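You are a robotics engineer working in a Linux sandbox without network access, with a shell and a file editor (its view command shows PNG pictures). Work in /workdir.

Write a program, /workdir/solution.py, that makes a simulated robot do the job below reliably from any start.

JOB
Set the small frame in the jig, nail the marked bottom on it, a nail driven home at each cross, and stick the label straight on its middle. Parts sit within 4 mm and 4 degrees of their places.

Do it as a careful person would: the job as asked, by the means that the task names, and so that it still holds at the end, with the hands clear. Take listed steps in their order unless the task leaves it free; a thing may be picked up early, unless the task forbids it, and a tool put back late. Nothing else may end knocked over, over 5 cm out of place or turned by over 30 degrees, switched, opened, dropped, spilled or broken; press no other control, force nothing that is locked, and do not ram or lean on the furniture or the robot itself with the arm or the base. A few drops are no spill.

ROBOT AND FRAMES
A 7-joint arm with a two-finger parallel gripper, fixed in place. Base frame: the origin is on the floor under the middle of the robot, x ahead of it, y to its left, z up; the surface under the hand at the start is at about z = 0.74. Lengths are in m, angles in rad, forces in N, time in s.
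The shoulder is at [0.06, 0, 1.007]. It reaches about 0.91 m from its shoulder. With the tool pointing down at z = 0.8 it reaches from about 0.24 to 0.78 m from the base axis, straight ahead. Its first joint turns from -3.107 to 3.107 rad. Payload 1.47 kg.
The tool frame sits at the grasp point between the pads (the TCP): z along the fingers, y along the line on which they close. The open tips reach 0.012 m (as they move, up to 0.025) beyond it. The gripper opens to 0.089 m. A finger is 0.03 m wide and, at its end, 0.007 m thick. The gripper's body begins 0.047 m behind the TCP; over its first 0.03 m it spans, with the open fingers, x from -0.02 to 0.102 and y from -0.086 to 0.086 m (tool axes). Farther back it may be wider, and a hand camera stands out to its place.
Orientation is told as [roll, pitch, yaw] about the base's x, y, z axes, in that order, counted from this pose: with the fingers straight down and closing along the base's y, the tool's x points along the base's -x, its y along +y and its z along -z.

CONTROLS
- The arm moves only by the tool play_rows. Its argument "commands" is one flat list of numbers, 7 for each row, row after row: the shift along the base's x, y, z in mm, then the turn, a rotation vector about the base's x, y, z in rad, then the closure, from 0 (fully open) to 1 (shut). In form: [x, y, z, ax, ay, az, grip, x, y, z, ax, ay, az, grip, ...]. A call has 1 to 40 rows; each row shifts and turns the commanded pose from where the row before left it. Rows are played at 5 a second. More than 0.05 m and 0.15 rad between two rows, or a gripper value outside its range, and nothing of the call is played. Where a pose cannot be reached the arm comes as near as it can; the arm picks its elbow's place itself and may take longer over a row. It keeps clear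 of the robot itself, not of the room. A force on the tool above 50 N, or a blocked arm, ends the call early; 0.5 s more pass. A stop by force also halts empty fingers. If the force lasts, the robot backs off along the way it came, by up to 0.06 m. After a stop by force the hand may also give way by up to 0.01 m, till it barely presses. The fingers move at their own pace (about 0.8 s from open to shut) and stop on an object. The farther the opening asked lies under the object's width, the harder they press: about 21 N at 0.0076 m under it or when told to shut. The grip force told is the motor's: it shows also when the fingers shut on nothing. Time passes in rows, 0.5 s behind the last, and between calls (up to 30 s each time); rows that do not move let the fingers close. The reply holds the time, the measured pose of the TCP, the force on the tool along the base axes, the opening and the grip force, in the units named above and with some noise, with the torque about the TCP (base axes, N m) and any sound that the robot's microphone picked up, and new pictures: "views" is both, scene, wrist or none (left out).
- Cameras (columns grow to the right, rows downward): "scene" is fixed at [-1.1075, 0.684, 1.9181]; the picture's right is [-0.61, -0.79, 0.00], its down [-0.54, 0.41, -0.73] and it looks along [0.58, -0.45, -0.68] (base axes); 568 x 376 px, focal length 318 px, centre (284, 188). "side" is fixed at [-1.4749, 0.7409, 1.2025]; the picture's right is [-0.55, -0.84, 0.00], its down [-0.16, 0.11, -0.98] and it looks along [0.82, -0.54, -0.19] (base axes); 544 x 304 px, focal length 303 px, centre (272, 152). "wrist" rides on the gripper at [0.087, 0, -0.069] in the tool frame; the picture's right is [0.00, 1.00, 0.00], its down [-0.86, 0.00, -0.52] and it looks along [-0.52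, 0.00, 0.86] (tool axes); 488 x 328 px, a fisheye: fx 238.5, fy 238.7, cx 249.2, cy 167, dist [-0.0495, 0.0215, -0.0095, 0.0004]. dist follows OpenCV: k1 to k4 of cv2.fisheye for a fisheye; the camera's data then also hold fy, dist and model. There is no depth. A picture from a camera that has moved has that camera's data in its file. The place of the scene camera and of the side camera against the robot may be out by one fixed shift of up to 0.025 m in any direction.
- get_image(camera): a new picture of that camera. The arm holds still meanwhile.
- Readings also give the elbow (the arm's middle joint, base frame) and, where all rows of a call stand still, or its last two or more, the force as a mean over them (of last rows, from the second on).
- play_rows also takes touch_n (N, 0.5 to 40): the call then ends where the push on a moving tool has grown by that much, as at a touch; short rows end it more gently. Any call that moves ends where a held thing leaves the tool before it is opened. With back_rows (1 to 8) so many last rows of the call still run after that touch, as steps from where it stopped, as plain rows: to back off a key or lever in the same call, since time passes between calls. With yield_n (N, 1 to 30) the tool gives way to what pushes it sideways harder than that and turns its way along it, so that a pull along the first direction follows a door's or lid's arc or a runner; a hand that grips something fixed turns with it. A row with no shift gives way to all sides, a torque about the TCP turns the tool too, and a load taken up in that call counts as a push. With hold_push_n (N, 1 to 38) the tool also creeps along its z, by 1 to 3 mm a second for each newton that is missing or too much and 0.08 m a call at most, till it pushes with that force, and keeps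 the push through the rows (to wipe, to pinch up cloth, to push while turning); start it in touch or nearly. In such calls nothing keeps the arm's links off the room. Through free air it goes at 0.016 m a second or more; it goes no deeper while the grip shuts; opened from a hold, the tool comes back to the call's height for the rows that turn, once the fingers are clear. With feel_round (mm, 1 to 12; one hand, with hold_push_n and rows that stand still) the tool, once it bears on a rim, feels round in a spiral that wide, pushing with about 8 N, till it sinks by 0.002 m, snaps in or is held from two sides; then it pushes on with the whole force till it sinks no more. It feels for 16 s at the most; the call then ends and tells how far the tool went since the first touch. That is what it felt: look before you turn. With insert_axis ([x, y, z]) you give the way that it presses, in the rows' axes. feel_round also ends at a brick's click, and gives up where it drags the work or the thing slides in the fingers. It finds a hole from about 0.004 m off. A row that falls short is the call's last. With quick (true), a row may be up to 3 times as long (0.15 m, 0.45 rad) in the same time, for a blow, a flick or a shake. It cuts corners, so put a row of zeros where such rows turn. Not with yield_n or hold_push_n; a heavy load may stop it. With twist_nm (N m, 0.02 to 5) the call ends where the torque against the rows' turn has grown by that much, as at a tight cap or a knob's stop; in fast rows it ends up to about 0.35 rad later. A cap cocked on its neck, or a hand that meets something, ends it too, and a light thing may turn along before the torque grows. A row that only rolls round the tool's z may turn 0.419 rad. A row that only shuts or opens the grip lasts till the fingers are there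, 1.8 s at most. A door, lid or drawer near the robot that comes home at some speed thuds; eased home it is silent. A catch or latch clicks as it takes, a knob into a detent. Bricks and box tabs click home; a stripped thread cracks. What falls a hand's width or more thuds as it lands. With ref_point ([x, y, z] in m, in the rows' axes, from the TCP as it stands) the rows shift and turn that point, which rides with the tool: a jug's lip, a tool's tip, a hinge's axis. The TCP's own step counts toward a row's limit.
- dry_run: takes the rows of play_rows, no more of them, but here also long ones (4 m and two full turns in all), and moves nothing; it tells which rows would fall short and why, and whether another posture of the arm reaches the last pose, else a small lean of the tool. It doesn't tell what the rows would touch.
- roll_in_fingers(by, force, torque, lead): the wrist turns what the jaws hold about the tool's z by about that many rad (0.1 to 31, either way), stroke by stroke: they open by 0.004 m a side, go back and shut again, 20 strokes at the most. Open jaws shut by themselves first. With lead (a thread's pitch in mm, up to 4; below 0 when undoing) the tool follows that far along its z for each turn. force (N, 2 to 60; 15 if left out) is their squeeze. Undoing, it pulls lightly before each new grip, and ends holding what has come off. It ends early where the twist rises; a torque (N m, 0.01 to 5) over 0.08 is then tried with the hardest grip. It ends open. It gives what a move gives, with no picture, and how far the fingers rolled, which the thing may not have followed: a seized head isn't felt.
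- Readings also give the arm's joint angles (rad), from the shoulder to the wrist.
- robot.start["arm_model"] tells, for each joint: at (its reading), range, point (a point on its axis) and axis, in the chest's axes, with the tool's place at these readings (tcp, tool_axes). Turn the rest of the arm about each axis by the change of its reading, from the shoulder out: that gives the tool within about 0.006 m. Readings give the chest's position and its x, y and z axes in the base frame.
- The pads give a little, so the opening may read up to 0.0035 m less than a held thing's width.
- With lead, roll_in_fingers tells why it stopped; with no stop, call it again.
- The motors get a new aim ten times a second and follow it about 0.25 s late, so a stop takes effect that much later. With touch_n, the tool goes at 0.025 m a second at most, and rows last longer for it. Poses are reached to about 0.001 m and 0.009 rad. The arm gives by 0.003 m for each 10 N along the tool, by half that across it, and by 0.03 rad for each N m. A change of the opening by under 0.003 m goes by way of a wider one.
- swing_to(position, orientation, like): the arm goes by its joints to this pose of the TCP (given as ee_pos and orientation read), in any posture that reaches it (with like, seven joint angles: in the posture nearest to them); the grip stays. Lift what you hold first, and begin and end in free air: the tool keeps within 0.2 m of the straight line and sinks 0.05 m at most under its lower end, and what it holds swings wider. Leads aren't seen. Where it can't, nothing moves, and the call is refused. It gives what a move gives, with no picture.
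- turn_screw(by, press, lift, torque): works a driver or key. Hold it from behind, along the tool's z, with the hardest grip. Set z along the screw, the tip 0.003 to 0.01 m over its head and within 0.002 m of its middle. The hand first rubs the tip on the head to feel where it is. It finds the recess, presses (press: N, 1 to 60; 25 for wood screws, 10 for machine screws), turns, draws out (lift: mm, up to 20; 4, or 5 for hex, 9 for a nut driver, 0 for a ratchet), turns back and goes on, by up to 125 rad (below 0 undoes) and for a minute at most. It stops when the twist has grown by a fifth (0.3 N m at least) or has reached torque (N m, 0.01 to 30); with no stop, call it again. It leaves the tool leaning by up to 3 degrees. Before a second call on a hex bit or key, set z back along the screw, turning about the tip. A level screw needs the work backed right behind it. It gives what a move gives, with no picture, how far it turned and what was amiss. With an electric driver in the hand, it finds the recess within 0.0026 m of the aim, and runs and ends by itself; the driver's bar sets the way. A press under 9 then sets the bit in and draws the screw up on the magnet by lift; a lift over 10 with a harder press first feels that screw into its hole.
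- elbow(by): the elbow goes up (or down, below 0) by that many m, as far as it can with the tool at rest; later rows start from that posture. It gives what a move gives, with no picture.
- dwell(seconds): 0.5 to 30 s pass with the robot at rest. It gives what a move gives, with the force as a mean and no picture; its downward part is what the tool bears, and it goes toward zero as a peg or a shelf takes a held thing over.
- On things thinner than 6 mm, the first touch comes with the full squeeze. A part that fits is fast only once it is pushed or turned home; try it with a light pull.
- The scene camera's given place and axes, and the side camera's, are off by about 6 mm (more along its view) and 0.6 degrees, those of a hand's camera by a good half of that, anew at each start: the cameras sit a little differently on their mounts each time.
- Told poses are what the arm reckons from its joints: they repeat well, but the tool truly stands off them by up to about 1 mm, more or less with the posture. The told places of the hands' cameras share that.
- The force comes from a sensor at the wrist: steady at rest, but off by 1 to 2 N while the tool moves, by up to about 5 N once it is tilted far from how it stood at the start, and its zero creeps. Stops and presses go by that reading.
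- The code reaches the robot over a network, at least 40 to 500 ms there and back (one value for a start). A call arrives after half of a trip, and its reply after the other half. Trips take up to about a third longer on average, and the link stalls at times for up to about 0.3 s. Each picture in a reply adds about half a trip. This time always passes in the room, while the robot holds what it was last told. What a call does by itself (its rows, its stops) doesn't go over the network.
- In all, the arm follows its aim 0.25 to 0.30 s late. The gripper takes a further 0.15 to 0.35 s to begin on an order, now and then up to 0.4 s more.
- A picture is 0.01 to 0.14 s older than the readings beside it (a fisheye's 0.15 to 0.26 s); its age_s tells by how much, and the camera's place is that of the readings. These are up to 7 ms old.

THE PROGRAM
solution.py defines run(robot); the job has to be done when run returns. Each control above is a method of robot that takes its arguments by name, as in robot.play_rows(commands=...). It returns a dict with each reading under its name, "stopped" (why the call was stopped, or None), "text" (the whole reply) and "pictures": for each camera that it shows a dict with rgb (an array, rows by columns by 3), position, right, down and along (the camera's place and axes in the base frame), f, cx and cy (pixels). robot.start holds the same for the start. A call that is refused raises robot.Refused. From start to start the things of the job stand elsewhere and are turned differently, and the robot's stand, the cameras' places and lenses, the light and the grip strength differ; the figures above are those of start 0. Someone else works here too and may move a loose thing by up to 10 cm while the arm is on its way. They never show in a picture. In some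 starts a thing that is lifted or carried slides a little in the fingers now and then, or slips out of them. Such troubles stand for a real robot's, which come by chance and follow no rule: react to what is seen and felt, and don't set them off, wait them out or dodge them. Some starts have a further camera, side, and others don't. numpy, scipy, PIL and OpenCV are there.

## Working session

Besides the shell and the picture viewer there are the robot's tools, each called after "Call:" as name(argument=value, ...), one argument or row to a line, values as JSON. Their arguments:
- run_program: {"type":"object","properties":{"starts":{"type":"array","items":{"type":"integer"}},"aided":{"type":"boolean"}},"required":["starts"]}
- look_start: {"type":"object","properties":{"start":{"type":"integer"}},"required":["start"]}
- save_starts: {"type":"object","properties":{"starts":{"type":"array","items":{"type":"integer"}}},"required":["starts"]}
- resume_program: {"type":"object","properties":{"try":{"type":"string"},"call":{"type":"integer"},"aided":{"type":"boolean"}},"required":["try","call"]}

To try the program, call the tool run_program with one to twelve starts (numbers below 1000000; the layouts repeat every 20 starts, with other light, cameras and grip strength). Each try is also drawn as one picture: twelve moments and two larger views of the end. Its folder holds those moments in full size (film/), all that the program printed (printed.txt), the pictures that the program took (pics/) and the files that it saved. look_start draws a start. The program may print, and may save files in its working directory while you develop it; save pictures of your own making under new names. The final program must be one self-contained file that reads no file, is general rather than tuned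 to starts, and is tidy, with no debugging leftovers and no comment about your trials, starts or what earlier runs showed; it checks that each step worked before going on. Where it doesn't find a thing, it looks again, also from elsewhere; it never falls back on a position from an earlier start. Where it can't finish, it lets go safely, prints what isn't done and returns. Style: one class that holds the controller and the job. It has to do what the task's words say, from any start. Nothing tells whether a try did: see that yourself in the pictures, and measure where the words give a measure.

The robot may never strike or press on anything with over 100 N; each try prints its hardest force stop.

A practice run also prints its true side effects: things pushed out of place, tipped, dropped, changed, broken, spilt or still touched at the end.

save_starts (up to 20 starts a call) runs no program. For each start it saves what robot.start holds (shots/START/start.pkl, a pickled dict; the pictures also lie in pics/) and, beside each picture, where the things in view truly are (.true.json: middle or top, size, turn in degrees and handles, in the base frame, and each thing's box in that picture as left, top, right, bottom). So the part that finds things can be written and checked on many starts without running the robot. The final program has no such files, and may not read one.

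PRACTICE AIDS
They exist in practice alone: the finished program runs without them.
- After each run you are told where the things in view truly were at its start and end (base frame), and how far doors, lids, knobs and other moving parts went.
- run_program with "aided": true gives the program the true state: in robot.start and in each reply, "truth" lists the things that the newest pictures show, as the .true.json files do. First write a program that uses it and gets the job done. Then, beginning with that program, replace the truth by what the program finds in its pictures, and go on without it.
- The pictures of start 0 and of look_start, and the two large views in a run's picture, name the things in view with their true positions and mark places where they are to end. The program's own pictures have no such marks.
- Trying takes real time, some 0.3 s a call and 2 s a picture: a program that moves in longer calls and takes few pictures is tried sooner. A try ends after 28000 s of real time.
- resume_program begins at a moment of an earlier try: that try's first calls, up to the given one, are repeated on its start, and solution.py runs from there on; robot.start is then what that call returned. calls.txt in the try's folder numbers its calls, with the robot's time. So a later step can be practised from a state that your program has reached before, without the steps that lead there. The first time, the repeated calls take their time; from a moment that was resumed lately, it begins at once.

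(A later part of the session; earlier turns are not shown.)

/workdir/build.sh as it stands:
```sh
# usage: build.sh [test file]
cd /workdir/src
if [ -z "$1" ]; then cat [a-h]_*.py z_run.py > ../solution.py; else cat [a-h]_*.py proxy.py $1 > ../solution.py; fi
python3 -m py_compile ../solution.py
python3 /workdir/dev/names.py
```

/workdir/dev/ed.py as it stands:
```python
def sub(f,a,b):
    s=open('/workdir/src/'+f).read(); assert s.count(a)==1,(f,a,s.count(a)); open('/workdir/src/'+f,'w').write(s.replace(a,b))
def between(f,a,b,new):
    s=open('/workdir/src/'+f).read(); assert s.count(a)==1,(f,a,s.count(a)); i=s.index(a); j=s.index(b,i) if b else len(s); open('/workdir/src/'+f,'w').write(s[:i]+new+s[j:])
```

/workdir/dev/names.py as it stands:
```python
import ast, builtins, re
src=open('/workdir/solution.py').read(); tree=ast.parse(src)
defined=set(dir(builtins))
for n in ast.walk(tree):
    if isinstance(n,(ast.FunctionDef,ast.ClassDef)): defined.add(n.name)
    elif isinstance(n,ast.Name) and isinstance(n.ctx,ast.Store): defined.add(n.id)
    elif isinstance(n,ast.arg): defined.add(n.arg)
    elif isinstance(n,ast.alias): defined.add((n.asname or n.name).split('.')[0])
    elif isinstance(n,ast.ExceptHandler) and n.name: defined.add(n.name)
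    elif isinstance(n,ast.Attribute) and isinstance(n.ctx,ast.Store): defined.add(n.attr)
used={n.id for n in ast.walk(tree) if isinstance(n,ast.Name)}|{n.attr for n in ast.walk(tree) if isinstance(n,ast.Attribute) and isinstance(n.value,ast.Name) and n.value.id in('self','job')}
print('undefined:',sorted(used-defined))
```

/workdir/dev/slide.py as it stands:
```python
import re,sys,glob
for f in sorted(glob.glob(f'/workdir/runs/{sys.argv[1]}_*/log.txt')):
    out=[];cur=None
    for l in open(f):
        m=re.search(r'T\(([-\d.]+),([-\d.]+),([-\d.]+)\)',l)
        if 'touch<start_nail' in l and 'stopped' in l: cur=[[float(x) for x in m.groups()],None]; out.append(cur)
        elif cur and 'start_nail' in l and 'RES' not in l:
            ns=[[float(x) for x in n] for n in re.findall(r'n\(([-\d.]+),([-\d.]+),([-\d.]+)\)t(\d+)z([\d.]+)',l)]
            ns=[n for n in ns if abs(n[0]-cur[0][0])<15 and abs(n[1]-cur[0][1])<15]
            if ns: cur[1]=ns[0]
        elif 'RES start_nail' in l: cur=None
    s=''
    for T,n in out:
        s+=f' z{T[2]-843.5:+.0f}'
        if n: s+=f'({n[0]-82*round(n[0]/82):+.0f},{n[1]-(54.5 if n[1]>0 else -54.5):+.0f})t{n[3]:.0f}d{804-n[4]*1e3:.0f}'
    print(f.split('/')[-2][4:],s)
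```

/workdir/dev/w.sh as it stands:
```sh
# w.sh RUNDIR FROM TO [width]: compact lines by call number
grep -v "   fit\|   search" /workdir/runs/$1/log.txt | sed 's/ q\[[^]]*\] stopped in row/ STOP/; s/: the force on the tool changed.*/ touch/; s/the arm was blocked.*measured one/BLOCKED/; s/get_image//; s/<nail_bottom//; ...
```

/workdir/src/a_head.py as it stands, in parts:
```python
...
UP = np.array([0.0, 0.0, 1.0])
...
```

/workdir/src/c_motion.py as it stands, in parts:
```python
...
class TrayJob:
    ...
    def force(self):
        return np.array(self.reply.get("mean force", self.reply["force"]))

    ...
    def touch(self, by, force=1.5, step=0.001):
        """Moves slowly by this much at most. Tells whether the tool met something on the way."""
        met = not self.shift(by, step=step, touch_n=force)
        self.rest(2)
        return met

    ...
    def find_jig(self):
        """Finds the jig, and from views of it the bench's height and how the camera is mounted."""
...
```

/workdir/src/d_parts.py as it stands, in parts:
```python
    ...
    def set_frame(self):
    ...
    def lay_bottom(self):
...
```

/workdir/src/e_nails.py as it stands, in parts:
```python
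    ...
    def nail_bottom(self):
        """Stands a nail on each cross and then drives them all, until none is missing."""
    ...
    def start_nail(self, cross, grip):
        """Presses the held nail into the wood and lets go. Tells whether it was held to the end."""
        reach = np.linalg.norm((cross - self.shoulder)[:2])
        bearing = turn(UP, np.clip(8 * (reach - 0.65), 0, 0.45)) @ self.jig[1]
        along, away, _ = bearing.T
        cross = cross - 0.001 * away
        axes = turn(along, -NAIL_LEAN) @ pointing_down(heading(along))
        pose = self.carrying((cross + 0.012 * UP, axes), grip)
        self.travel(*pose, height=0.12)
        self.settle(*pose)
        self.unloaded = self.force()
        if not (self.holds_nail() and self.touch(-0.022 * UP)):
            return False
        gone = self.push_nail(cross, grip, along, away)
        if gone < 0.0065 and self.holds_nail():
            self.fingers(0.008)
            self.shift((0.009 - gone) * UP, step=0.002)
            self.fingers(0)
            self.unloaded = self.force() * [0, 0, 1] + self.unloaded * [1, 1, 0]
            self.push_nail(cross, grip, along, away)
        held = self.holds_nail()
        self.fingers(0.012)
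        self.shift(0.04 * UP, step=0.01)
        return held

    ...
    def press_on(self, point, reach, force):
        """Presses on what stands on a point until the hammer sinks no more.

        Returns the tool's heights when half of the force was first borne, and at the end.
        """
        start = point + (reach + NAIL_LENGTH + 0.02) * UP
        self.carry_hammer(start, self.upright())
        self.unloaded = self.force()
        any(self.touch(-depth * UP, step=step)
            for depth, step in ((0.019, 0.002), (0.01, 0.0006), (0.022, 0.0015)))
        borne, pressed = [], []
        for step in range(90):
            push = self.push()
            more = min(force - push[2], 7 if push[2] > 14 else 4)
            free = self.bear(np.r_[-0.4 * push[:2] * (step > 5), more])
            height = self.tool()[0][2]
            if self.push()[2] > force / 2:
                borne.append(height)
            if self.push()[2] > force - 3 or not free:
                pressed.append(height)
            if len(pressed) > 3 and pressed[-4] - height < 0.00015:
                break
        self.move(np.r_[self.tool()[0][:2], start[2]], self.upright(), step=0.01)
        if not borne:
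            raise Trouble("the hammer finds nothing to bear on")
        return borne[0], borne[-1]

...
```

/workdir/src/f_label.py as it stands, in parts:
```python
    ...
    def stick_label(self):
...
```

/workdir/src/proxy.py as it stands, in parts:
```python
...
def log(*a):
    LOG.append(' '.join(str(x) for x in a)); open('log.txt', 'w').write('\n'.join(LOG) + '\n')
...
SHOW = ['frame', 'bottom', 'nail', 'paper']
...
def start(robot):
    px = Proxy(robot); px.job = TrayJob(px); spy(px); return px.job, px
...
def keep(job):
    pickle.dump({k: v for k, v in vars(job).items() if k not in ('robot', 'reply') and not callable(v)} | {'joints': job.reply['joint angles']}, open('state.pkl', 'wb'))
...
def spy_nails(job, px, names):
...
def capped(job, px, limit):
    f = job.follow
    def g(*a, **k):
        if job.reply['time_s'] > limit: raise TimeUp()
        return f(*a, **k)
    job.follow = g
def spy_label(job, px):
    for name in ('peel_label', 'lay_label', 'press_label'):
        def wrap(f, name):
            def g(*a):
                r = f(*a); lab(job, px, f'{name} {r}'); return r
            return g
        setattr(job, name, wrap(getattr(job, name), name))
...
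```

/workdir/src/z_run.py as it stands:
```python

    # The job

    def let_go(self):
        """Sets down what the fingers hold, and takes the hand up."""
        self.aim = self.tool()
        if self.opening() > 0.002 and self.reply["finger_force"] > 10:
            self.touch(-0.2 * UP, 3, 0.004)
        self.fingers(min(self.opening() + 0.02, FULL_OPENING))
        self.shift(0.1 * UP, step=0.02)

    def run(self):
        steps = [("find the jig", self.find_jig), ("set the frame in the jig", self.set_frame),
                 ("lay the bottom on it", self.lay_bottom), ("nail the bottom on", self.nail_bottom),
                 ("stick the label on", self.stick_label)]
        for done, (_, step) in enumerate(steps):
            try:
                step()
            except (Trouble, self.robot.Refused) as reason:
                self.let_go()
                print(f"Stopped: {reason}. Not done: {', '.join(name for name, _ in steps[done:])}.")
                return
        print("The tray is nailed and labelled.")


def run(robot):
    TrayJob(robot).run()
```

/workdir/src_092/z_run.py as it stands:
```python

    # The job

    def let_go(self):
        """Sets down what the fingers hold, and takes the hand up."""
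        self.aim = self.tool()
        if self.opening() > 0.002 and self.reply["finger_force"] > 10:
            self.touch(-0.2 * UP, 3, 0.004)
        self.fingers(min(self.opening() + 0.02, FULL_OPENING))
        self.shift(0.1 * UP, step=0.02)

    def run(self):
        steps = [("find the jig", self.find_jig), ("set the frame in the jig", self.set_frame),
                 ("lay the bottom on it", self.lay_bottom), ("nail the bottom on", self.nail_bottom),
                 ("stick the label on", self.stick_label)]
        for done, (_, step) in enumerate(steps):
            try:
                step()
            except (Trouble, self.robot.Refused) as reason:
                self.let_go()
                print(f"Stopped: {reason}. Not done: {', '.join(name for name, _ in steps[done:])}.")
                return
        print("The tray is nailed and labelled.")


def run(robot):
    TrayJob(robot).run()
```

```bash
cd /workdir; python3 - <<'E'
exec(open('/workdir/dev/ed.py').read())
sub('e_nails.py','''            self.unloaded = self.force() * [0, 0, 1] + self.unloaded * [1, 1, 0]
''','')
sub('e_nails.py','''        any(self.touch(-depth * UP, step=step)
            for depth, step in ((0.019, 0.002), (0.01, 0.0006), (0.022, 0.0015)))
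''','''        for depth, step in ((0.019, 0.002), (0.01, 0.0006), (0.022, 0.0015)):
            if self.touch(-depth * UP, step=step):
                break
''')
E
grep -o "nail([^)]*) y[-0-9]* t[0-9]*" runs/092_start10/log.txt | grep -v "t[0-7]$" | sort | uniq -c; sed -n '/^270 /,/^296 /p' runs/092_start10/log.txt | sed 's/| frame[^|]*//; s/| label[^|]*//; s/| hammer[^|]*//; s/| bottom[^|]*//' | cut -c1-210; grep -o "nail([^)]*) y[-0-9]* t[89][0-9]" runs/0[5-8]*/log.txt | sed 's/ y.*//' | sort -u | awk -F: '{print $1,$2}' | sed 's/runs.//; s/.log.txt//' | awk '{split($2,a,/[(,)]/); k=$1" "int(a[2]/15)" "int(a[3]/15); if(!(k in s)){s[k]=1; printf "%s %s; ", $1,$2}}' | cut -c1-2500
```

```text
      2 nail(132.9,-53.1,753.0) y104 t87
      8 nail(133.6,-50.9,753.0) y-66 t87
     21 nail(253.8,-70.8,741.0) y-78 t88
270 take_nail<stand_nail t461 T(3.7,55.2,870.0) F(0.4,-0.2,-0.2) w12.1 g0 n(-0.7,56.6,811.0)t1z0.798
271 take_nail<stand_nail t462 T(3.8,55.1,870.0) F(0.4,-0.2,-0.1) w12.1 g0 n(-0.7,56.6,811.0)t1z0.798
272 take_nail<stand_nail t465 T(205.8,-45.2,839.9) F(0.4,0.5,-0.4) w12.1 g0
273 still_lies<take_nail get_image  
   fit nail block (244.7,-25.0,769.3) y-0.0 t0.0 share 1.00 
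274 take_nail<stand_nail t467 T(205.7,-45.4,799.9) F(0.3,0.2,0.0) w12.1 g0
275 take_nail<stand_nail t469 T(205.7,-45.3,800.0) F(0.4,-0.0,0.2) w3.2 g25
276 take_nail<stand_nail t470 T(205.7,-45.3,800.0) F(0.4,0.1,0.2) w3.2 g25
277 take_nail<stand_nail t472 T(205.9,-45.6,814.7) F(0.5,0.0,-0.5) w3.2 g25
278 start_nail<stand_nail t474 T(2.6,-53.9,854.8) F(0.7,0.3,-0.4) w0.0 g23 q[ 0.94  0.1   0.1   2.27 -0.4   0.88  2.11] stopped in row 9: the held thing left the tool; the commanded pose is now the measured one
279 start_nail<stand_nail t476 T(2.7,-53.8,854.9) F(1.0,0.0,-0.1) w0.0 g23
280 stand_nail<nail_bottom t477 T(2.7,-53.8,854.9) F(1.1,0.1,-0.1) w0.0 g22
RES start_nail 3 calls t477 -> False w0.0 g22 None
281 fetch_stray_nail<stand_nail t478 T(2.7,-53.8,854.9) F(1.1,-0.0,-0.1) w0.0 g23
282 fetch_stray_nail<stand_nail t479 T(2.7,-53.8,854.9) F(1.0,-0.2,-0.1) w0.0 g23
283 stray_nails<fetch_stray_nail t483 T(0.6,-48.7,952.9) F(-0.7,-1.0,0.2) w0.0 g23
284 stray_nails<fetch_stray_nail get_image  
285 take_nail<stand_nail t487 T(0.6,-48.7,952.9) F(-0.8,-1.0,0.1) w12.1 g0
286 take_nail<stand_nail t488 T(0.6,-48.7,952.9) F(-0.8,-1.0,-0.0) w12.1 g0
287 take_nail<stand_nail t492 T(247.6,-44.4,840.8) F(0.8,0.2,-0.3) w12.1 g0
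288 still_lies<take_nail get_image  
   fit nail block (244.5,-25.2,769.3) y0.0 t0.0 share 1.00 
289 take_nail<stand_nail t494 T(247.5,-44.5,800.6) F(0.5,-0.2,-0.1) w12.1 g0
290 take_nail<stand_nail t496 T(247.5,-44.5,800.7) F(0.6,-0.4,-0.2) w3.2 g25
291 take_nail<stand_nail t497 T(247.5,-44.5,800.7) F(0.5,-0.4,-0.2) w3.2 g25
292 take_nail<stand_nail t499 T(247.3,-43.8,815.4) F(0.5,0.0,-0.0) w3.2 g25
293 start_nail<stand_nail t501 T(72.7,-51.0,859.9) F(-1.1,-0.6,0.7) w0.0 g23 q[ 0.89  0.06 -0.01  2.32 -0.41  0.83  1.94] stopped in row 7: the held thing left the tool; the commanded pose is now the measured o
294 start_nail<stand_nail t503 T(8.7,-54.7,854.9) F(0.3,-0.3,0.0) w0.0 g22
295 start_nail<stand_nail t504 T(3.4,-54.6,854.1) F(0.5,-0.1,-0.1) w0.0 g22
296 stand_nail<nail_bottom t506 T(3.4,-54.6,854.2) F(0.5,0.1,-0.0) w0.0 g23
077_start260 nail(-68.3,53.9,805.0); 079_start260 nail(-6.0,-13.0,805.0); 079_start260 nail(106.4,-74.7,753.0); 079_start260 nail(151.7,-30.9,741.0); 079_start260 nail(226.6,-103.2,741.0); 079_start260 nail(238.8,53.1,741.0); 079_start260 nail(258.5,-29.0,771.0); 080_start12 nail(-5.0,11.7,805.0); 080_start12 nail(152.0,-64.5,741.0); 080_start12 nail(154.8,-8.0,741.0); 080_start12 nail(217.1,-85.7,741.0); 080_start12 nail(245.3,51.5,741.0); 080_start12 nail(251.7,-36.9,771.0); 081_start5 nail(-4.5,-12.6,805.0); 081_start5 nail(121.4,-84.6,753.0); 081_start5 nail(156.0,-6.1,741.0); 081_start5 nail(233.1,-103.0,741.0); 081_start5 nail(234.5,-35.1,771.0); 081_start5 nail(243.7,53.3,741.0); 082_start11 nail(114.2,-71.9,753.0); 082_start11 nail(153.1,-7.9,741.0); 082_start11 nail(238.0,52.2,741.0); 082_start11 nail(250.1,-36.7,771.0); 082_start11 nail(47.0,-0.0,805.0); 083_start5 nail(-6.6,-11.9,805.0); 083_start5 nail(165.9,-58.5,741.0); 084_start260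 nail(-27.1,13.9,880.0); 084_start260 nail(-3.0,74.7,803.0); 084_start260 nail(-31.4,28.0,880.0); 084_start260 nail(1.8,-50.5,931.0); 084_start260 nail(12.5,56.3,805.0); 084_start260 nail(123.4,-63.4,889.0); 084_start260 nail(189.6,-200.7,818.0); 084_start260 nail(245.0,-76.3,899.0); 084_start260 nail(267.4,-216.3,818.0); 084_start260 nail(43.6,49.1,878.0); 084_start260 nail(49.3,35.0,879.0); 086_start260 nail(-8.7,22.3,805.0); 086_start260 nail(70.5,59.0,805.0); 089_start0 nail(103.8,132.5,741.0); 089_start0 nail(162.5,-8.2,741.0); 089_start0 nail(6.2,40.6,805.0); 089_start0 nail(63.5,55.4,753.0); 089_start0 nail(87.5,120.5,741.0); 089_start0 nail(96.7,-58.4,805.0); 089_start0 nail(97.4,112.0,741.0); 089_start12 nail(-59.5,60.4,805.0); 089_start2 nail(-45.0,68.1,803.0); 089_start2 nail(-68.3,61.8,805.0); 089_start2 nail(2.4,40.4,805.0); 089_start2 nail(2.4,58.8,805.0); 089_start260 nail(-27.2,42.1,805.0); 089_start4 nail(81.9,-172.6,741.0); 089_start4 nail(9.6,117.2,741.0); 089_start7 nail(-68.4,55.8,806.0); 089_start7 nail(-75.5,55.8,806.0); 089_start7 nail(-76.9,62.9,803.0); 
```

```bash
cd /workdir; cat > src/t_all.py <<'E'
def run(robot):
    job, px = start(robot); capped(job, px, 1650); SHOW.append('hammer')
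    spy_nails(job, px, ('start_nail', 'lift_by_head', 'regrip_at_edge')); spy_label(job, px)
    try:
        job.find_jig(); job.set_frame(); job.lay_bottom(); keep(job); log('RES parts', px.n, job.reply['time_s'])
        job.nail_bottom(); log('RES DONE nails', px.n, job.reply['time_s'])
        job.stick_label(); log('RES DONE label', px.n, job.reply['time_s'])
    except (Trouble, TimeUp) as e: log('RES TROUBLE', repr(e))
E
bash build.sh t_all.py
```

```text
undefined: []
```

Call:
run_program(
  starts=[1001,1002,1003,1004,1006,1007,1008,1009,1017,19,260,11],
  aided=true,
)

```text
start 1001: the program ran to its end; ended at 128 s after 74 calls; force stops 0; side effects: none; picture: runs/093_start1001/film.png
truly, at the start (base frame, m): small frame middle [0.13, 0.555, 0.763], turned 138.0 degrees; marked bottom middle [0.26, 0.713, 0.788], turned -45.0 degrees; paper label middle [0.773, 0.341, 0.816], turned -23.0 degrees; peen hammer middle [0.542, 0.134, 0.788], turned -45.0 degrees
truly, at the end (base frame, m): small frame middle [0.427, 0.455, 0.806], turned 135.0 degrees; marked bottom middle [0.26, 0.713, 0.788], turned -45.0 degrees; paper label middle [0.773, 0.341, 0.816], turned -23.0 degrees

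start 1002: the program ran to its end; ended at 1220 s after 789 calls; force stops 0; side effects: none; picture: runs/093_start1002/film.png
truly, at the start (base frame, m): small frame middle [0.076, 0.488, 0.763], turned 152.0 degrees; marked bottom middle [0.19, 0.642, 0.788], turned -45.0 degrees; paper label middle [0.666, 0.262, 0.816], turned -32.0 degrees; peen hammer middle [0.471, 0.063, 0.788], turned -45.0 degrees
truly, at the end (base frame, m): small frame middle [0.359, 0.387, 0.775], turned 135.0 degrees; marked bottom middle [0.36, 0.387, 0.801], turned -45.0 degrees; paper label middle [0.36, 0.387, 0.804], turned -45.0 degrees; leaflet middle [0.528, 0.607, 0.873], turned -52.0 degrees; peen hammer middle [0.471, 0.063, 0.788], turned -45.0 degrees; label feeder middle [0.694, 0.307, 0.777], turned -32.0 degrees

start 1003: the program ran to its end; ended at 185 s after 91 calls; force stops 0; side effects: none; picture: runs/093_start1003/film.png
truly, at the start (base frame, m): small frame middle [0.139, 0.549, 0.763], turned 133.0 degrees; marked bottom middle [0.26, 0.642, 0.788], turned -45.0 degrees; paper label middle [0.736, 0.224, 0.816], turned -37.0 degrees; peen hammer middle [0.542, 0.063, 0.788], turned -45.0 degrees; label feeder middle [0.768, 0.266, 0.777], turned -37.0 degrees
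truly, at the end (base frame, m): small frame middle [0.428, 0.39, 0.8], turned 135.0 degrees; marked bottom middle [0.26, 0.642, 0.788], turned -45.0 degrees; paper label middle [0.736, 0.224, 0.816], turned -37.0 degrees

start 1004: the program ran to its end; ended at 1387 s after 780 calls; force stops 0; side effects: none; picture: runs/093_start1004/film.png
truly, at the start (base frame, m): small frame middle [0.164, 0.59, 0.763], turned -37.0 degrees; marked bottom middle [0.296, 0.677, 0.788], turned -45.0 degrees; paper label middle [0.731, 0.302, 0.816], turned -61.0 degrees; peen hammer middle [0.577, 0.099, 0.788], turned -45.0 degrees
truly, at the end (base frame, m): small frame middle [0.465, 0.423, 0.775], turned -45.0 degrees; marked bottom middle [0.466, 0.423, 0.801], turned -45.0 degrees; paper label middle [0.467, 0.423, 0.804], turned -45.0 degrees; peen hammer middle [0.578, 0.099, 0.788], turned -45.0 degrees; leaflet middle [0.65, 0.673, 0.873], turned -51.0 degrees; label feeder middle [0.777, 0.327, 0.777], turned -61.0 degrees

start 1006: the program ran to its end; ended at 1197 s after 821 calls; force stops 0; side effects: none; picture: runs/093_start1006/film.png
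truly, at the start (base frame, m): small frame middle [0.12, 0.494, 0.763], turned -46.0 degrees; marked bottom middle [0.225, 0.607, 0.788], turned -45.0 degrees; paper label middle [0.693, 0.254, 0.816], turned -40.0 degrees; leaflet middle [0.558, 0.565, 0.873], turned -44.0 degrees
truly, at the end (base frame, m): small frame middle [0.394, 0.352, 0.775], turned -45.0 degrees; marked bottom middle [0.395, 0.351, 0.801], turned -45.0 degrees; paper label middle [0.405, 0.36, 0.805], turned -45.0 degrees; leaflet middle [0.558, 0.565, 0.873], turned -44.0 degrees; peen hammer middle [0.507, 0.028, 0.788], turned -45.0 degrees; label feeder middle [0.726, 0.294, 0.777], turned -41.0 degrees

start 1007: the program ran to its end; ended at 1372 s after 771 calls; force stops 0; side effects: none; picture: runs/093_start1007/film.png
truly, at the start (base frame, m): small frame middle [0.088, 0.655, 0.763], turned 138.0 degrees; marked bottom middle [0.26, 0.713, 0.788], turned -45.0 degrees; paper label middle [0.698, 0.315, 0.816], turned -78.0 degrees; peen hammer middle [0.542, 0.134, 0.788], turned -45.0 degrees; label feeder middle [0.749, 0.326, 0.777], turned -78.0 degrees
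truly, at the end (base frame, m): small frame middle [0.43, 0.458, 0.775], turned 135.0 degrees; marked bottom middle [0.431, 0.458, 0.801], turned -45.0 degrees; paper label middle [0.431, 0.459, 0.804], turned -45.0 degrees; peen hammer middle [0.543, 0.134, 0.788], turned -45.0 degrees; leaflet middle [0.583, 0.72, 0.873], turned -57.0 degrees; label feeder middle [0.749, 0.326, 0.777], turned -78.0 degrees

start 1008: the program ran to its end; ended at 1282 s after 797 calls; force stops 0; side effects: none; picture: runs/093_start1008/film.png
truly, at the start (base frame, m): small frame middle [0.408, 0.472, 0.763], turned -72.0 degrees; marked bottom middle [0.588, 0.42, 0.788], turned -90.0 degrees; paper label middle [0.6, -0.155, 0.816], turned -101.0 degrees; peen hammer middle [0.378, -0.188, 0.788], turned -90.0 degrees; label feeder middle [0.652, -0.165, 0.777], turned -101.0 degrees
truly, at the end (base frame, m): small frame middle [0.528, 0.121, 0.775], turned -90.0 degrees; marked bottom middle [0.528, 0.119, 0.801], turned -90.0 degrees; paper label middle [0.528, 0.121, 0.804], turned -90.0 degrees; peen hammer middle [0.378, -0.188, 0.788], turned -90.0 degrees; leaflet middle [0.806, 0.239, 0.873], turned -86.0 degrees; label feeder middle [0.652, -0.165, 0.777], turned -101.0 degrees

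start 1009: the program ran to its end; ended at 1356 s after 819 calls; force stops 0; side effects: none; picture: runs/093_start1009/film.png
truly, at the start (base frame, m): small frame middle [0.357, 0.413, 0.763], turned 80.0 degrees; marked bottom middle [0.538, 0.37, 0.788], turned -90.0 degrees; paper label middle [0.542, -0.237, 0.816], turned -76.0 degrees; peen hammer middle [0.328, -0.238, 0.788], turned -90.0 degrees
truly, at the end (base frame, m): small frame middle [0.477, 0.07, 0.775], turned 90.0 degrees; marked bottom middle [0.478, 0.069, 0.801], turned -90.0 degrees; paper label middle [0.479, 0.071, 0.804], turned -90.0 degrees; leaflet middle [0.753, 0.108, 0.873], turned -95.0 degrees; peen hammer middle [0.328, -0.239, 0.788], turned -90.0 degrees; label feeder middle [0.593, -0.224, 0.777], turned -76.0 degrees

start 1017: the program ran to its end; ended at 1206 s after 792 calls; force stops 0; side effects: none; picture: runs/093_start1017/film.png
truly, at the start (base frame, m): small frame middle [0.011, 0.59, 0.763], turned 148.0 degrees; marked bottom middle [0.154, 0.677, 0.788], turned -45.0 degrees; paper label middle [0.561, 0.296, 0.816], turned -59.0 degrees
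truly, at the end (base frame, m): small frame middle [0.324, 0.422, 0.775], turned 135.0 degrees; marked bottom middle [0.325, 0.422, 0.801], turned -45.0 degrees; paper label middle [0.325, 0.422, 0.804], turned -45.0 degrees; leaflet middle [0.408, 0.696, 0.873], turned -48.0 degrees; peen hammer middle [0.436, 0.098, 0.788], turned -45.0 degrees; label feeder middle [0.607, 0.323, 0.777], turned -59.0 degrees

start 19: the program ran to its end; ended at 1291 s after 831 calls; force stops 0; side effects: none; picture: runs/093_start19/film.png
truly, at the start (base frame, m): small frame middle [0.026, 0.537, 0.763], turned -51.0 degrees; marked bottom middle [0.154, 0.677, 0.788], turned -45.0 degrees; paper label middle [0.607, 0.336, 0.816], turned -66.0 degrees; leaflet middle [0.431, 0.692, 0.873], turned -46.0 degrees; peen hammer middle [0.436, 0.099, 0.788], turned -45.0 degrees
truly, at the end (base frame, m): small frame middle [0.324, 0.422, 0.775], turned -45.0 degrees; marked bottom middle [0.325, 0.422, 0.801], turned -45.0 degrees; paper label middle [0.324, 0.423, 0.804], turned -45.0 degrees; leaflet middle [0.431, 0.692, 0.873], turned -46.0 degrees; peen hammer middle [0.435, 0.099, 0.788], turned -45.0 degrees; label feeder middle [0.655, 0.357, 0.777], turned -66.0 degrees

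start 260: the program crashed; ended at 176 s after 105 calls; force stops 0; side effects: none; picture: runs/093_start260/film.png
truly, at the start (base frame, m): small frame middle [0.034, 0.636, 0.763], turned -62.0 degrees; marked bottom middle [0.154, 0.748, 0.788], turned -45.0 degrees; paper label middle [0.655, 0.373, 0.816], turned -27.0 degrees; peen hammer middle [0.436, 0.17, 0.788], turned -45.0 degrees
truly, at the end (base frame, m): small frame middle [0.324, 0.494, 0.775], turned -45.0 degrees; marked bottom middle [0.314, 0.483, 0.801], turned -45.0 degrees; paper label middle [0.655, 0.373, 0.816], turned -27.0 degrees; peen hammer middle [0.436, 0.17, 0.788], turned -45.0 degrees; leaflet middle [0.48, 0.782, 0.873], turned -48.0 degrees
Traceback (most recent call last):
  File "solution.py", line 1274, in run
    job.find_jig(); job.set_frame(); job.lay_bottom(); keep(job); log('RES parts', px.n, job.reply['time_s'])
                                     ~~~~~~~~~~~~~~^^
  File "solution.py", line 664, in lay_bottom
    self.stand_upright(self.outward(self.aim[0]))
    ~~~~~~~~~~~~~~~~~~^^^^^^^^^^^^^^^^^^^^^^^^^^^
  File "solution.py", line 513, in stand_upright
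    self.swing(pose, self.joints_for(pose, np.array([yaw, 0, 0, 1.9, 0, 1.2, 0])))
    ~~~~~~~~~~^^^^^^^^^^^^^^^^^^^^^^^^^^^^^^^^^^^^^^^^^^^^^^^^^^^^^^^^^^^^^^^^^^^^
  File "solution.py", line 504, in swing
    self.reply = self.robot.swing_to(position=pose[0].tolist(), orientation=angles.tolist(),
                 ~~~~~~~~~~~~~~~~~~~^^^^^^^^^^^^^^^^^^^^^^^^^^^^^^^^^^^^^^^^^^^^^^^^^^^^^^^^
  File "solution.py", line 1178, in call
    r = getattr(s.r, name)(**k); s.n += 1
Refused: it found no way there; nothing moved

start 11: the program ran to its end; ended at 1202 s after 803 calls; force stops 0; side effects: nj label is still touched; picture: runs/093_start11/film.png
truly, at the start (base frame, m): small frame middle [0.352, 0.428, 0.763], turned 68.0 degrees; marked bottom middle [0.538, 0.42, 0.788], turned -90.0 degrees; paper label middle [0.599, -0.175, 0.816], turned -117.0 degrees; peen hammer middle [0.328, -0.188, 0.788], turned -90.0 degrees; label feeder middle [0.646, -0.199, 0.777], turned -117.0 degrees
truly, at the end (base frame, m): small frame middle [0.477, 0.121, 0.775], turned 90.0 degrees; marked bottom middle [0.476, 0.119, 0.801], turned -89.0 degrees; paper label middle [0.455, 0.13, 0.933], turned -159.0 degrees; leaflet middle [0.741, 0.219, 0.873], turned -85.0 degrees; peen hammer middle [0.329, -0.188, 0.788], turned -90.0 degrees; label feeder middle [0.645, -0.199, 0.777], turned -117.0 degrees
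```

```bash
cd /workdir/runs; for s in 1001 1003; do sed -n '/^33 /,$p' 093_start$s/log.txt | sed 's/ q\[[^]]*\] stopped in row/ STOP/; s/: the force on the tool changed.*/ touch/; s/| label[^|]*//; s/| hammer[^|]*//; s/| bottom[^|]*//' | cut -c1-110 | awk 'NR<=42'; echo; done; tail -3 093_start1001/log.txt | cut -c1-200;  tail -3 093_start1003/log.txt | cut -c1-200
```

```text
33 take_frame<set_frame t59 T(-279.0,-198.4,833.5) F(-0.1,-0.2,0.2) w34.0 g0
34 still_lies<take_frame get_image  | frame(-281.0,-143.2,763.0) y183 t0 
   fit frame (-280.9,-143.2,784.6) y2.5 t0.1 share 0.88 
35 take_frame<set_frame t62 T(-279.5,-198.3,784.0) F(-0.1,-0.5,0.8) w34.0 g0
36 take_frame<set_frame t64 T(-279.4,-198.4,783.9) F(-0.5,-0.5,0.5) w12.0 g28
37 take_frame<set_frame t65 T(-279.4,-198.4,783.9) F(-0.5,-1.0,0.9) w12.0 g28
38 take_frame<set_frame t70 T(-2.2,-61.3,871.7) F(0.1,-0.4,-0.4) w12.0 g28
39 take_frame<set_frame get_image  | frame(-1.7,-6.6,851.0) y180 t0 
   fit frame (-0.2,-4.7,869.7) y-1.7 t1.8 share 0.69 
   fit frame (-0.2,-4.7,869.8) y-1.7 t1.8 share 0.70 
   fit frame (-1.4,-6.9,867.5) y-0.0 t5.6 share 0.53 
   fit frame (-0.8,-7.1,861.2) y0.0 t7.7 share 0.59 
40 lower_frame<set_frame t72 T(-2.5,-62.9,866.0) F(-0.3,-0.6,-0.8) w12.0 g28
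41 lower_frame<set_frame t73 T(-0.1,-62.5,864.7) F(0.0,-0.4,-0.7) w12.0 g28
42 touch<lower_frame t75 T(0.0,-62.4,849.9) F(0.1,-0.1,-0.8) w12.0 g28
43 touch<lower_frame t76 T(-0.1,-62.4,850.2) F(0.3,-0.4,-0.6) w12.0 g28
44 touch<lower_frame t80 T(5.9,-61.8,850.7) F(-2.0,-0.7,0.1) w12.0 g28 STOP 17 touch
45 touch<lower_frame t81 T(6.0,-61.9,850.8) F(-2.1,-0.6,0.1) w12.0 g28
46 lower_frame<set_frame t83 T(1.6,-61.9,843.4) F(2.0,-0.8,0.8) w12.0 g29
47 touch<lower_frame t85 T(1.8,-61.6,830.4) F(0.7,0.1,0.9) w12.0 g28 STOP 7 touch
48 touch<lower_frame t86 T(1.6,-61.6,830.9) F(2.2,-0.5,1.8) w12.0 g28
49 touch<lower_frame t88 T(1.5,-57.8,830.7) F(0.9,-0.5,1.0) w12.0 g28 STOP 7 touch
50 touch<lower_frame t89 T(1.7,-57.4,830.9) F(1.1,-0.3,1.8) w12.0 g28
51 lower_frame<set_frame t90 T(1.4,-58.4,831.2) F(1.8,0.4,1.5) w12.0 g28
52 touch<lower_frame t91 T(1.2,-58.9,829.8) F(0.6,0.5,0.4) w12.0 g28 STOP 4 touch
53 touch<lower_frame t92 T(1.5,-58.6,830.0) F(1.4,0.0,1.2) w12.0 g28
54 set_frame t94 T(1.0,-58.5,829.2) F(0.6,-0.1,1.2) w30.4 g0
55 set_frame t95 T(0.9,-58.6,829.1) F(-0.1,-0.3,0.7) w30.4 g0
56 set_frame t96 T(3.0,-58.5,899.7) F(-0.7,-0.1,1.0) w30.4 g0
57 set_frame t98 T(3.1,-58.4,898.8) F(-0.4,0.1,1.0) w0.0 g20
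58 set_frame t99 T(3.1,-58.4,898.8) F(-0.2,0.3,1.0) w0.0 g20
59 locate<set_frame t103 T(-47.1,-67.8,932.9) F(-0.2,-0.3,1.0) w0.0 g20
60 locate<set_frame get_image  | frame(-0.3,-3.8,806.0) y180 t11 
61 locate<set_frame t105 T(60.0,-57.0,932.2) F(-0.1,-0.0,1.0) w0.0 g20
62 locate<set_frame get_image  | frame(-0.3,-3.8,806.0) y180 t11 
   search frame None
63 survey<locate t108 T(258.9,-76.7,1036.2) F(0.1,-0.4,1.1) w0.0 g20
64 survey<locate get_image  | frame(-0.3,-3.8,806.0) y180 t11 
65 survey<locate t111 T(3.8,-68.6,1055.5) F(-0.5,-0.4,1.0) w0.0 g20
66 survey<locate get_image  | frame(-0.3,-3.8,806.0) y180 t11 
67 survey<locate t114 T(-230.2,-136.0,1044.4) F(-0.5,-0.3,0.9) w0.0 g20
68 survey<locate get_image  | frame(-0.3,-3.8,806.0) y180 t11 

33 take_frame<set_frame t69 T(-321.9,-147.4,834.1) F(-0.4,0.3,-0.2) w33.9 g0
34 still_lies<take_frame get_image  | frame(-320.0,-91.0,763.0) y178 t0 
   fit frame (-320.3,-91.6,785.0) y-2.4 t0.2 share 0.92 
35 take_frame<set_frame t73 T(-322.7,-147.4,784.6) F(-0.3,0.2,0.2) w33.9 g0
36 take_frame<set_frame t74 T(-322.8,-147.4,784.8) F(-0.3,0.2,0.4) w12.0 g22
37 take_frame<set_frame t76 T(-322.8,-147.5,784.8) F(-0.2,-0.1,0.8) w12.0 g22
38 take_frame<set_frame t80 T(-188.4,-112.8,873.4) F(2.0,0.8,0.8) w0.0 g18 STOP 14: the held thing left the to
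39 set_frame t81 T(-191.7,-113.5,873.0) F(-0.4,0.0,-0.0) w30.1 g0
40 set_frame t82 T(-191.8,-113.6,873.0) F(-0.3,0.0,0.1) w30.1 g0
41 set_frame t84 T(-191.2,-114.2,943.2) F(-0.1,0.0,-0.2) w30.1 g0
42 set_frame t86 T(-191.7,-114.5,943.3) F(-0.2,0.0,0.1) w0.0 g18
43 set_frame t87 T(-191.7,-114.5,943.3) F(-0.2,0.0,0.1) w0.0 g18
44 locate<set_frame t92 T(-227.7,-116.9,928.8) F(-0.3,0.3,0.1) w0.0 g18
45 locate<set_frame get_image  | frame(-276.2,-78.3,763.0) y179 t0 
46 locate<set_frame t95 T(-125.2,-72.6,929.5) F(0.1,0.2,0.2) w0.0 g18
47 locate<set_frame get_image  | frame(-276.2,-78.3,763.0) y179 t0 
   fit frame (-276.2,-79.1,784.9) y-0.8 t0.0 share 0.92 
   search frame (-276.2,-79.1,784.9) y-0.8 t0.0
   fit frame (-276.2,-79.1,784.8) y-0.8 t0.1 share 0.92 
48 take_frame<set_frame t97 T(-125.3,-72.6,929.4) F(-0.2,-0.0,0.4) w33.9 g0
49 take_frame<set_frame t98 T(-125.3,-72.6,929.4) F(-0.2,-0.0,0.4) w33.9 g0
50 take_frame<set_frame t103 T(-277.7,-134.1,834.0) F(-0.3,0.2,-0.2) w33.9 g0
51 still_lies<take_frame get_image  | frame(-276.2,-78.3,763.0) y179 t0 
   fit frame (-276.8,-79.1,784.8) y-0.9 t0.1 share 0.88 
52 take_frame<set_frame t107 T(-277.4,-133.9,784.1) F(-0.1,0.2,0.2) w33.9 g0
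53 take_frame<set_frame t109 T(-277.4,-133.9,784.1) F(0.0,0.1,0.3) w12.0 g22
54 take_frame<set_frame t110 T(-277.4,-133.9,784.2) F(0.0,0.2,0.7) w12.0 g22
55 take_frame<set_frame t116 T(-0.4,-61.9,871.4) F(0.0,0.4,-1.3) w12.0 g22
56 take_frame<set_frame get_image  | frame(-1.1,-6.9,850.0) y180 t0 
   fit frame (0.4,-4.6,869.7) y-1.7 t2.1 share 0.65 
   fit frame (0.3,-4.9,869.7) y-1.5 t1.9 share 0.63 
   fit frame (-1.1,-7.3,866.0) y0.4 t6.5 share 0.50 
   fit frame (-0.3,-7.3,859.3) y0.3 t7.8 share 0.55 
57 lower_frame<set_frame t118 T(0.4,-63.8,866.2) F(-0.2,0.1,-1.6) w12.0 g22
58 lower_frame<set_frame t120 T(1.0,-63.2,864.7) F(-0.2,0.4,-1.4) w12.0 g21
59 touch<lower_frame t122 T(0.7,-62.7,850.5) F(-0.2,0.1,-1.0) w12.0 g22
60 touch<lower_frame t124 T(0.7,-62.9,850.0) F(-0.2,-0.0,-1.0) w12.0 g22
61 touch<lower_frame t128 T(7.0,-63.0,849.6) F(-1.1,0.5,-0.8) w12.0 g22 STOP 19 touch
62 touch<lower_frame t130 T(6.9,-62.9,850.2) F(-0.3,0.1,-0.9) w12.0 g22
63 lower_frame<set_frame t131 T(2.6,-62.5,843.4) F(-0.1,0.3,-0.7) w12.0 g22
64 touch<lower_frame t133 T(3.3,-62.9,834.4) F(0.4,-0.6,0.2) w12.0 g22 STOP 5 touch
65 touch<lower_frame t135 T(2.9,-62.3,834.5) F(1.6,-0.7,0.2) w12.0 g22

   fit frame (184.4,1.9,833.9) y2.4 t30.9 share 0.33 
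   search frame None
RES TROUBLE Trouble('the frame was not found')
   fit frame (292.6,-125.6,792.1) y-58.5 t16.3 share 0.20 
   search frame None
RES TROUBLE Trouble('the frame was not found')
```

```bash
cd /workdir/runs; for s in 1002 1004 1006 1007 1008 1009 1017 19 11; do echo "== $s"; grep "RES" 093_start$s/log.txt | grep -v start_nail | tr '\n' ' ' | sed 's/RES   heights//g; s/RES/\n/g; s/marked bottom/b/g; s/paper label/L/g' | cut -c1-170; echo; done; python3 ../dev/slide.py 093; tail -8 093_start260/log.txt | cut -c1-200
```

```text
== 1002

 parts 111 199.6  [19.6  0.4]  [19.6  0.5]  [19.7  0.5]  [19.3  0.6]  [20.   0.3]  [18.8  0.5] 
 DONE nails 691 1061.7 
 peel_label -1 | b (0.5,-0.5,801.0) y-0 t0 | L (313.8,97.6,858.0) y14 t38 
 lay_label None | b (0.5,-0.5,801.0) y-0 t0 | L (1.9,-0.5,804.0) y-0 t0 
 press_label None | b (1.2,0.2,801.0) y-0 t0 | L (1.2,0.2,804.0) y-0 t0 
   label [ 3.2627 -2.2116  0.    ] 0.3988466367151234 0.48255813953488375 
 TROUBLE Trouble('the label does not sit straight on the middle') 

== 1004

 parts 110 225.7  [20.   0.4]  [19.   0.8]  [20.3  0.6]  [19.7  0.5]  [19.1  0.6]  [19.1  0.3] 
 DONE nails 683 1206.4 
 peel_label -1 | b (1.2,-0.4,801.0) y-0 t0 | L (265.7,73.0,859.0) y-16 t30 
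 lay_label None | b (1.2,-0.4,801.0) y-0 t0 | L (0.5,0.3,804.0) y-0 t0 
 press_label None | b (0.5,0.3,801.0) y-0 t0 | L (1.2,1.0,804.0) y-0 t0 
   label [0.0515 1.9803 0.    ] -0.24325179425005553 0.7267441860465116 
 DONE label 780 1386.0 

== 1006

 parts 110 188.0  [20.1  0.6]  [20.2  0.7]  [20.1  0.9]  [19.8  0.7]  [20.5  0.8]  [20.5  0.7] 
 DONE nails 718 1033.6 
 peel_label -1 | b (1.8,-1.4,801.0) y-0 t0 | L (282.6,109.5,858.0) y4 t36 
 lay_label None | b (1.8,-1.4,801.0) y-0 t0 | L (-0.3,-9.1,823.0) y3 t38 
 press_label None | b (1.1,-0.7,801.0) y-0 t0 | L (1.8,12.8,805.0) y-0 t0 
   label [0.9177 2.4491 0.    ] 0.04735127727742797 0.5058139534883721 
 TROUBLE Trouble('the label does not sit straight on the middle') 

== 1007

 parts 109 220.2  [20.2  1.1]  [19.9  0.7]  [20.3  1.1]  [19.5  0.8]  [20.1  0.9]  [19.4  0.7] 
 DONE nails 672 1183.3 
 peel_label 1 | b (1.7,0.2,801.0) y-0 t0 | L (278.2,62.8,859.0) y-33 t32 
 lay_label None | b (1.7,0.2,801.0) y-0 t0 | L (1.7,1.7,804.0) y-0 t0 
 press_label None | b (1.7,1.7,801.0) y-0 t0 | L (1.0,2.4,804.0) y-0 t0 
   label [-0.4603  0.5336  0.    ] 3.2565475876722445 0.5465116279069767 
 TROUBLE Trouble('the label does not sit straight on the middle') 

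== 1008

 parts 110 207.9  [19.8  0.7]  [19.2  0.4]  [19.4  0.9]  [19.4  0.5]  [19.7  0.5]  [19.4  0.4] 
 DONE nails 694 1106.4 
 peel_label -1 | b (1.1,0.6,801.0) y0 t0 | L (270.0,45.0,862.0) y-11 t26 
 lay_label None | b (1.1,0.6,801.0) y0 t0 | L (-0.9,0.6,804.0) y0 t0 
 press_label None | b (1.1,0.6,801.0) y0 t0 | L (-0.9,0.6,804.0) y0 t0 
   label [ 0.8363 -1.9102  0.    ] -0.13849803169236474 0.47674418604651164 
 TROUBLE Trouble('the label does not sit straight on the middle') 

== 1009

 parts 110 213.4  [19.6  0.8]  [19.1  0.6]  [19.6  0.6]  [19.1  0.9]  [19.6  0.9]  [19.   0.5] 
 DONE nails 717 1178.6 
 peel_label -1 | b (2.3,0.7,801.0) y-0 t0 | L (314.3,37.3,861.0) y14 t23 
 lay_label None | b (2.3,0.7,801.0) y-0 t0 | L (0.3,0.7,804.0) y-0 t0 
 press_label None | b (2.3,0.7,801.0) y-0 t0 | L (0.3,1.7,804.0) y-0 t0 
   label [-2.1328  1.1124  0.    ] 0.1755913886662385 0.9941860465116279 
 DONE label 819 1355.8 

== 1017

 parts 110 196.5  [20.   0.9]  [19.6  0.5]  [19.8  0.6]  [19.9  0.9]  [20.   0.7]  [19.4  0.6] 
 DONE nails 696 1053.4 
 peel_label -1 | b (2.0,-0.5,801.0) y-0 t0 | L (251.0,48.8,859.0) y-14 t31 
 lay_label None | b (1.3,0.2,801.0) y-0 t0 | L (1.3,0.2,805.0) y-0 t0 
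 press_label None | b (1.3,0.2,801.0) y-0 t0 | L (1.3,0.2,804.0) y-0 t0 
   label [ 2.7821 -1.3769  0.    ] -0.049492353964328675 0.47674418604651164 
 TROUBLE Trouble('the label does not sit straight on the middle') 

== 19

 parts 109 196.6 
   stray (-78.1,49.8,804.1) (-76.4,49.7,804.1) 
 lift_by_head 13 calls t263 -> ok w3.2 g25 (-75.7,49.4,809.0) t88 [0.807, 0.812] hand[-5.1  0.6 23.8] 
 regrip_at_edge 17 calls t295 -> ok w3.2 g25 (109.5,-48.3,814.0) t7 [0.801, 0.827] hand[-14.4   0.1  22.9]  [19.5  1.2]  [20.2  0.7]  [19.5  0.9]  [20.2  0.9]  [20.5  0.9
 DONE nails 732 1127.4 
 peel_label 1 | b (0.6,-0.1,801.0) y-0 t0 | L (248.2,104.4,852.0) y-21 t62 
 lay_label None | b (0.6,-0.1,801.0) y-0 t0 | L (-0.1,0.6,804.0) y-0 t0 
 press_label None | b (1.4,0.6,801.0) y-0 t0 | L (-0.1,0.6,804.0) y-0 t0 
   label [-3.0843 -2.0309  0.    ] 0.05395137056766092 0.47674418604651164 
 TROUBLE Trouble('the label does not sit straight on the middle') 

== 11

 parts 112 196.1  [20.1  0.3]  [19.6  0.6]  [20.   0.2]  [19.7  0.5]  [19.8  0.2]  [19.8  0.5] 
 DONE nails 707 1045.7 
 peel_label 1 | b (1.1,-2.1,801.0) y1 t0 | L (281.0,89.9,856.0) y-27 t42 
 lay_label None | b (1.1,-1.1,801.0) y1 t0 | L (-0.9,-12.1,823.0) y3 t38 
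 press_label None | b (1.1,-2.1,801.0) y1 t0 | L (11.1,-68.1,827.0) y232 t2 
   label [ 1.9323 -3.7178  0.    ] 2.3579149979421206 0.0755813953488372 
 TROUBLE Trouble('the label does not sit straight on the middle') 

start1001 
start1002  z-1 z-0 z-0 z-1 z-0 z-0
start1003 
start1004  z+1 z+1 z+1 z+1 z+2 z+1
start1006  z+1 z+1 z+1 z+1 z+2 z+1
start1007  z-1 z-1 z-3 z-0 z-2 z-1
start1008  z-0 z-0 z-0 z-0 z-1 z-0
start1009  z+1 z+0 z+0 z+0 z+1 z+0
start1017  z+0 z-0 z+0 z-0 z+0 z+0
start11  z+0 z+0 z-1 z-0 z+1 z+1
start19  z-0(-2,+1)t9d6 z-0 z+0 z-0 z-3 z+0
start260 
97 touch<carry_bottom t164 T(0.6,-56.5,882.5) F(-0.3,0.1,-1.0) w5.9 g19 q[ 1.16  0.04 -0.05  2.41 -2.15  0.29  0.81] stopped in row 13: the force on the tool changed by as much as was asked; the comma
98 touch<carry_bottom t165 T(0.6,-56.5,882.5) F(-0.3,0.2,-0.9) w5.9 g20
99 let_down<carry_bottom t166 T(0.6,-56.5,882.5) F(-0.3,0.1,-0.5) w33.9 g1
100 let_down<carry_bottom t167 T(0.6,-56.5,882.4) F(-0.3,0.1,-0.2) w33.9 g0
101 let_down<carry_bottom t172 T(0.8,-75.9,811.2) F(-0.2,0.4,0.2) w33.9 g0
102 let_down<carry_bottom t174 T(0.9,-111.1,811.4) F(-0.1,0.5,0.4) w33.9 g0
103 let_down<carry_bottom t175 T(0.4,-111.5,910.8) F(-0.1,0.4,0.2) w33.9 g0
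104 stand_upright<lay_bottom t176 T(0.7,-111.4,939.6) F(-0.1,0.3,0.3) w33.9 g0
```

```bash
cd /workdir/runs; for s in 1006 11 1004 1009; do echo "== $s"; grep "lay_label" 093_start$s/log.txt | grep -v RES | cut -c1-110; done; for s in 1006 11; do ls 093_start$s/pics | grep png | tail -6 | tr '\n' ' '; done; grep -A4 "take_frame<set_frame get_image" 09[123]*/log.txt | grep "fit frame" | awk '{split($1,a,"/"); if($NF>b[a[1]]){b[a[1]]=$NF; l[a[1]]=$4" "$5" "$6}} END{for(k in b) print k,l[k],b[k]}' | sort | awk '{printf "%s; ", $0}'
```

```text
== 1006
771 lay_label<stick_label t1117 T(0.7,-0.5,881.2) F(-0.2,-0.3,0.1) w0.4 g23
772 lay_label<stick_label t1118 T(0.8,-0.2,876.9) F(-0.0,-0.4,0.4) w0.4 g22
773 lay_label<stick_label t1124 T(0.9,-23.9,836.2) F(-0.4,-0.3,3.5) w0.4 g23
774 lay_label<stick_label t1125 T(0.9,-24.6,834.0) F(-0.1,-0.2,1.6) w10.0 g0
775 lay_label<stick_label t1126 T(0.9,-24.6,834.2) F(-0.1,-0.4,0.3) w10.0 g0
776 lay_label<stick_label t1130 T(0.4,-35.1,856.7) F(0.1,-0.4,0.1) w10.0 g0
== 11
753 lay_label<stick_label t1122 T(1.2,-1.7,881.1) F(-1.0,0.1,-0.3) w0.4 g24
754 lay_label<stick_label t1123 T(1.1,-1.5,876.9) F(-0.5,-0.2,0.5) w0.4 g23
755 lay_label<stick_label t1129 T(1.2,-24.8,835.7) F(0.1,-0.3,4.6) w0.4 g24
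756 lay_label<stick_label t1130 T(0.9,-24.9,834.1) F(-0.4,-0.6,2.2) w10.1 g0
757 lay_label<stick_label t1131 T(0.9,-24.9,834.1) F(-0.5,-0.3,0.3) w10.1 g0
758 lay_label<stick_label t1134 T(0.8,-35.6,857.2) F(-0.6,-0.3,0.4) w10.1 g0
== 1004
730 lay_label<stick_label t1296 T(0.9,-1.1,880.1) F(0.0,0.7,-0.1) w0.4 g23
731 lay_label<stick_label t1297 T(0.5,-0.8,875.9) F(-0.3,0.8,0.2) w0.4 g22
732 lay_label<stick_label t1303 T(0.7,-24.4,835.1) F(1.1,0.9,2.5) w0.4 g22
733 lay_label<stick_label t1305 T(0.7,-24.5,833.9) F(0.7,0.7,1.7) w10.1 g0
734 lay_label<stick_label t1306 T(0.7,-24.7,833.7) F(-0.2,0.5,0.2) w10.1 g0
735 lay_label<stick_label t1310 T(0.2,-35.6,856.8) F(-0.3,1.0,0.3) w10.1 g0
== 1009
769 lay_label<stick_label t1271 T(1.2,-0.2,881.2) F(-0.0,1.3,1.2) w0.3 g15
770 lay_label<stick_label t1273 T(1.2,0.1,876.7) F(-0.2,0.9,1.5) w0.3 g16
771 lay_label<stick_label t1279 T(1.1,-23.6,836.3) F(-1.2,-1.5,6.8) w0.3 g16
772 lay_label<stick_label t1281 T(1.1,-23.7,836.3) F(0.2,1.1,1.4) w10.1 g0
773 lay_label<stick_label t1282 T(1.0,-23.7,836.2) F(0.2,0.9,1.2) w10.1 g0
774 lay_label<stick_label t1286 T(1.4,-34.4,856.9) F(0.1,1.1,1.3) w10.1 g0
796_wrist.png 829_wrist.png 836_wrist.png 877_wrist.png 879_wrist.png 881_wrist.png 785_wrist.png 811_wrist.png 818_wrist.png 859_wrist.png 861_wrist.png 863_wrist.png 091_start0 (1.4,-4.3,864.1) y-0.6 t0.6 0.86; 091_start1 (0.3,-6.5,866.3) y-0.0 t1.3 0.91; 091_start11 (0.4,-5.8,867.9) y0.2 t1.7 0.94; 091_start12 (-1.1,-5.0,867.0) y0.1 t0.8 0.94; 091_start2 (-0.9,-6.2,866.9) y0.1 t1.1 0.93; 091_start3 (-0.7,-5.9,866.1) y-0.4 t0.7 0.84; 091_start4 (-0.1,-5.4,864.3) y-1.5 t1.2 0.70; 091_start5 (-0.7,-3.8,866.6) y-0.4 t1.2 0.92; 091_start6 (0.1,-7.7,865.2) y-0.6 t0.8 0.95; 091_start7 (1.6,-4.9,866.3) y-0.6 t1.3 0.93; 091_start8 (-0.9,-7.5,866.5)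 y-0.3 t2.4 0.87; 092_start0 (1.0,-4.8,864.8) y-0.2 t1.0 0.83; 092_start10 (-0.3,-9.1,864.8) y0.4 t1.8 0.93; 092_start11 (-0.2,-7.0,866.9) y0.3 t1.5 0.93; 092_start12 (-0.0,-4.9,867.4) y-0.1 t1.3 0.92; 092_start13 (0.2,-5.1,861.4) y-0.3 t0.8 0.97; 092_start14 (1.6,-6.3,864.4) y0.0 t1.1 0.95; 092_start15 (1.3,-5.5,858.8) y-0.4 t1.6 0.90; 092_start16 (0.1,-5.8,866.7) y-0.4 t1.3 0.89; 092_start18 (-1.0,-7.1,868.0) y-0.0 t1.3 0.93; 092_start260 (0.2,-7.1,866.2) y-0.1 t1.6 0.89; 092_start5 (-0.3,-10.0,866.7) y0.2 t1.2 0.94; 093_start1001 (-0.2,-4.7,869.8) y-1.7 t1.8 0.70; 093_start1002 (0.2,-6.2,870.3) y0.6 t1.8 0.92; 093_start1003 (0.4,-4.6,869.7) y-1.7 t2.1 0.65; 093_start1004 (-0.1,-7.1,870.5) y0.1 t1.5 0.93; 093_start1006 (-0.4,-7.3,869.5) y-0.6 t0.9 0.83; 093_start1007 (-0.6,-8.0,871.3) y-0.2 t0.4 0.82; 093_start1008 (0.9,-6.3,872.3) y-0.4 t0.6 0.81; 093_start1009 (1.2,-6.7,869.7) y-0.4 t1.0 0.94; 093_start1017 (-0.3,-7.4,869.6) y0.4 t1.7 0.88; 093_start11 (0.4,-6.2,871.9) y-0.0 t1.8 0.90; 093_start19 (0.4,-9.5,868.7) y0.1 t1.7 0.89; 093_start260 (-1.2,-6.3,866.8) y0.0 t0.9 0.91; 
```

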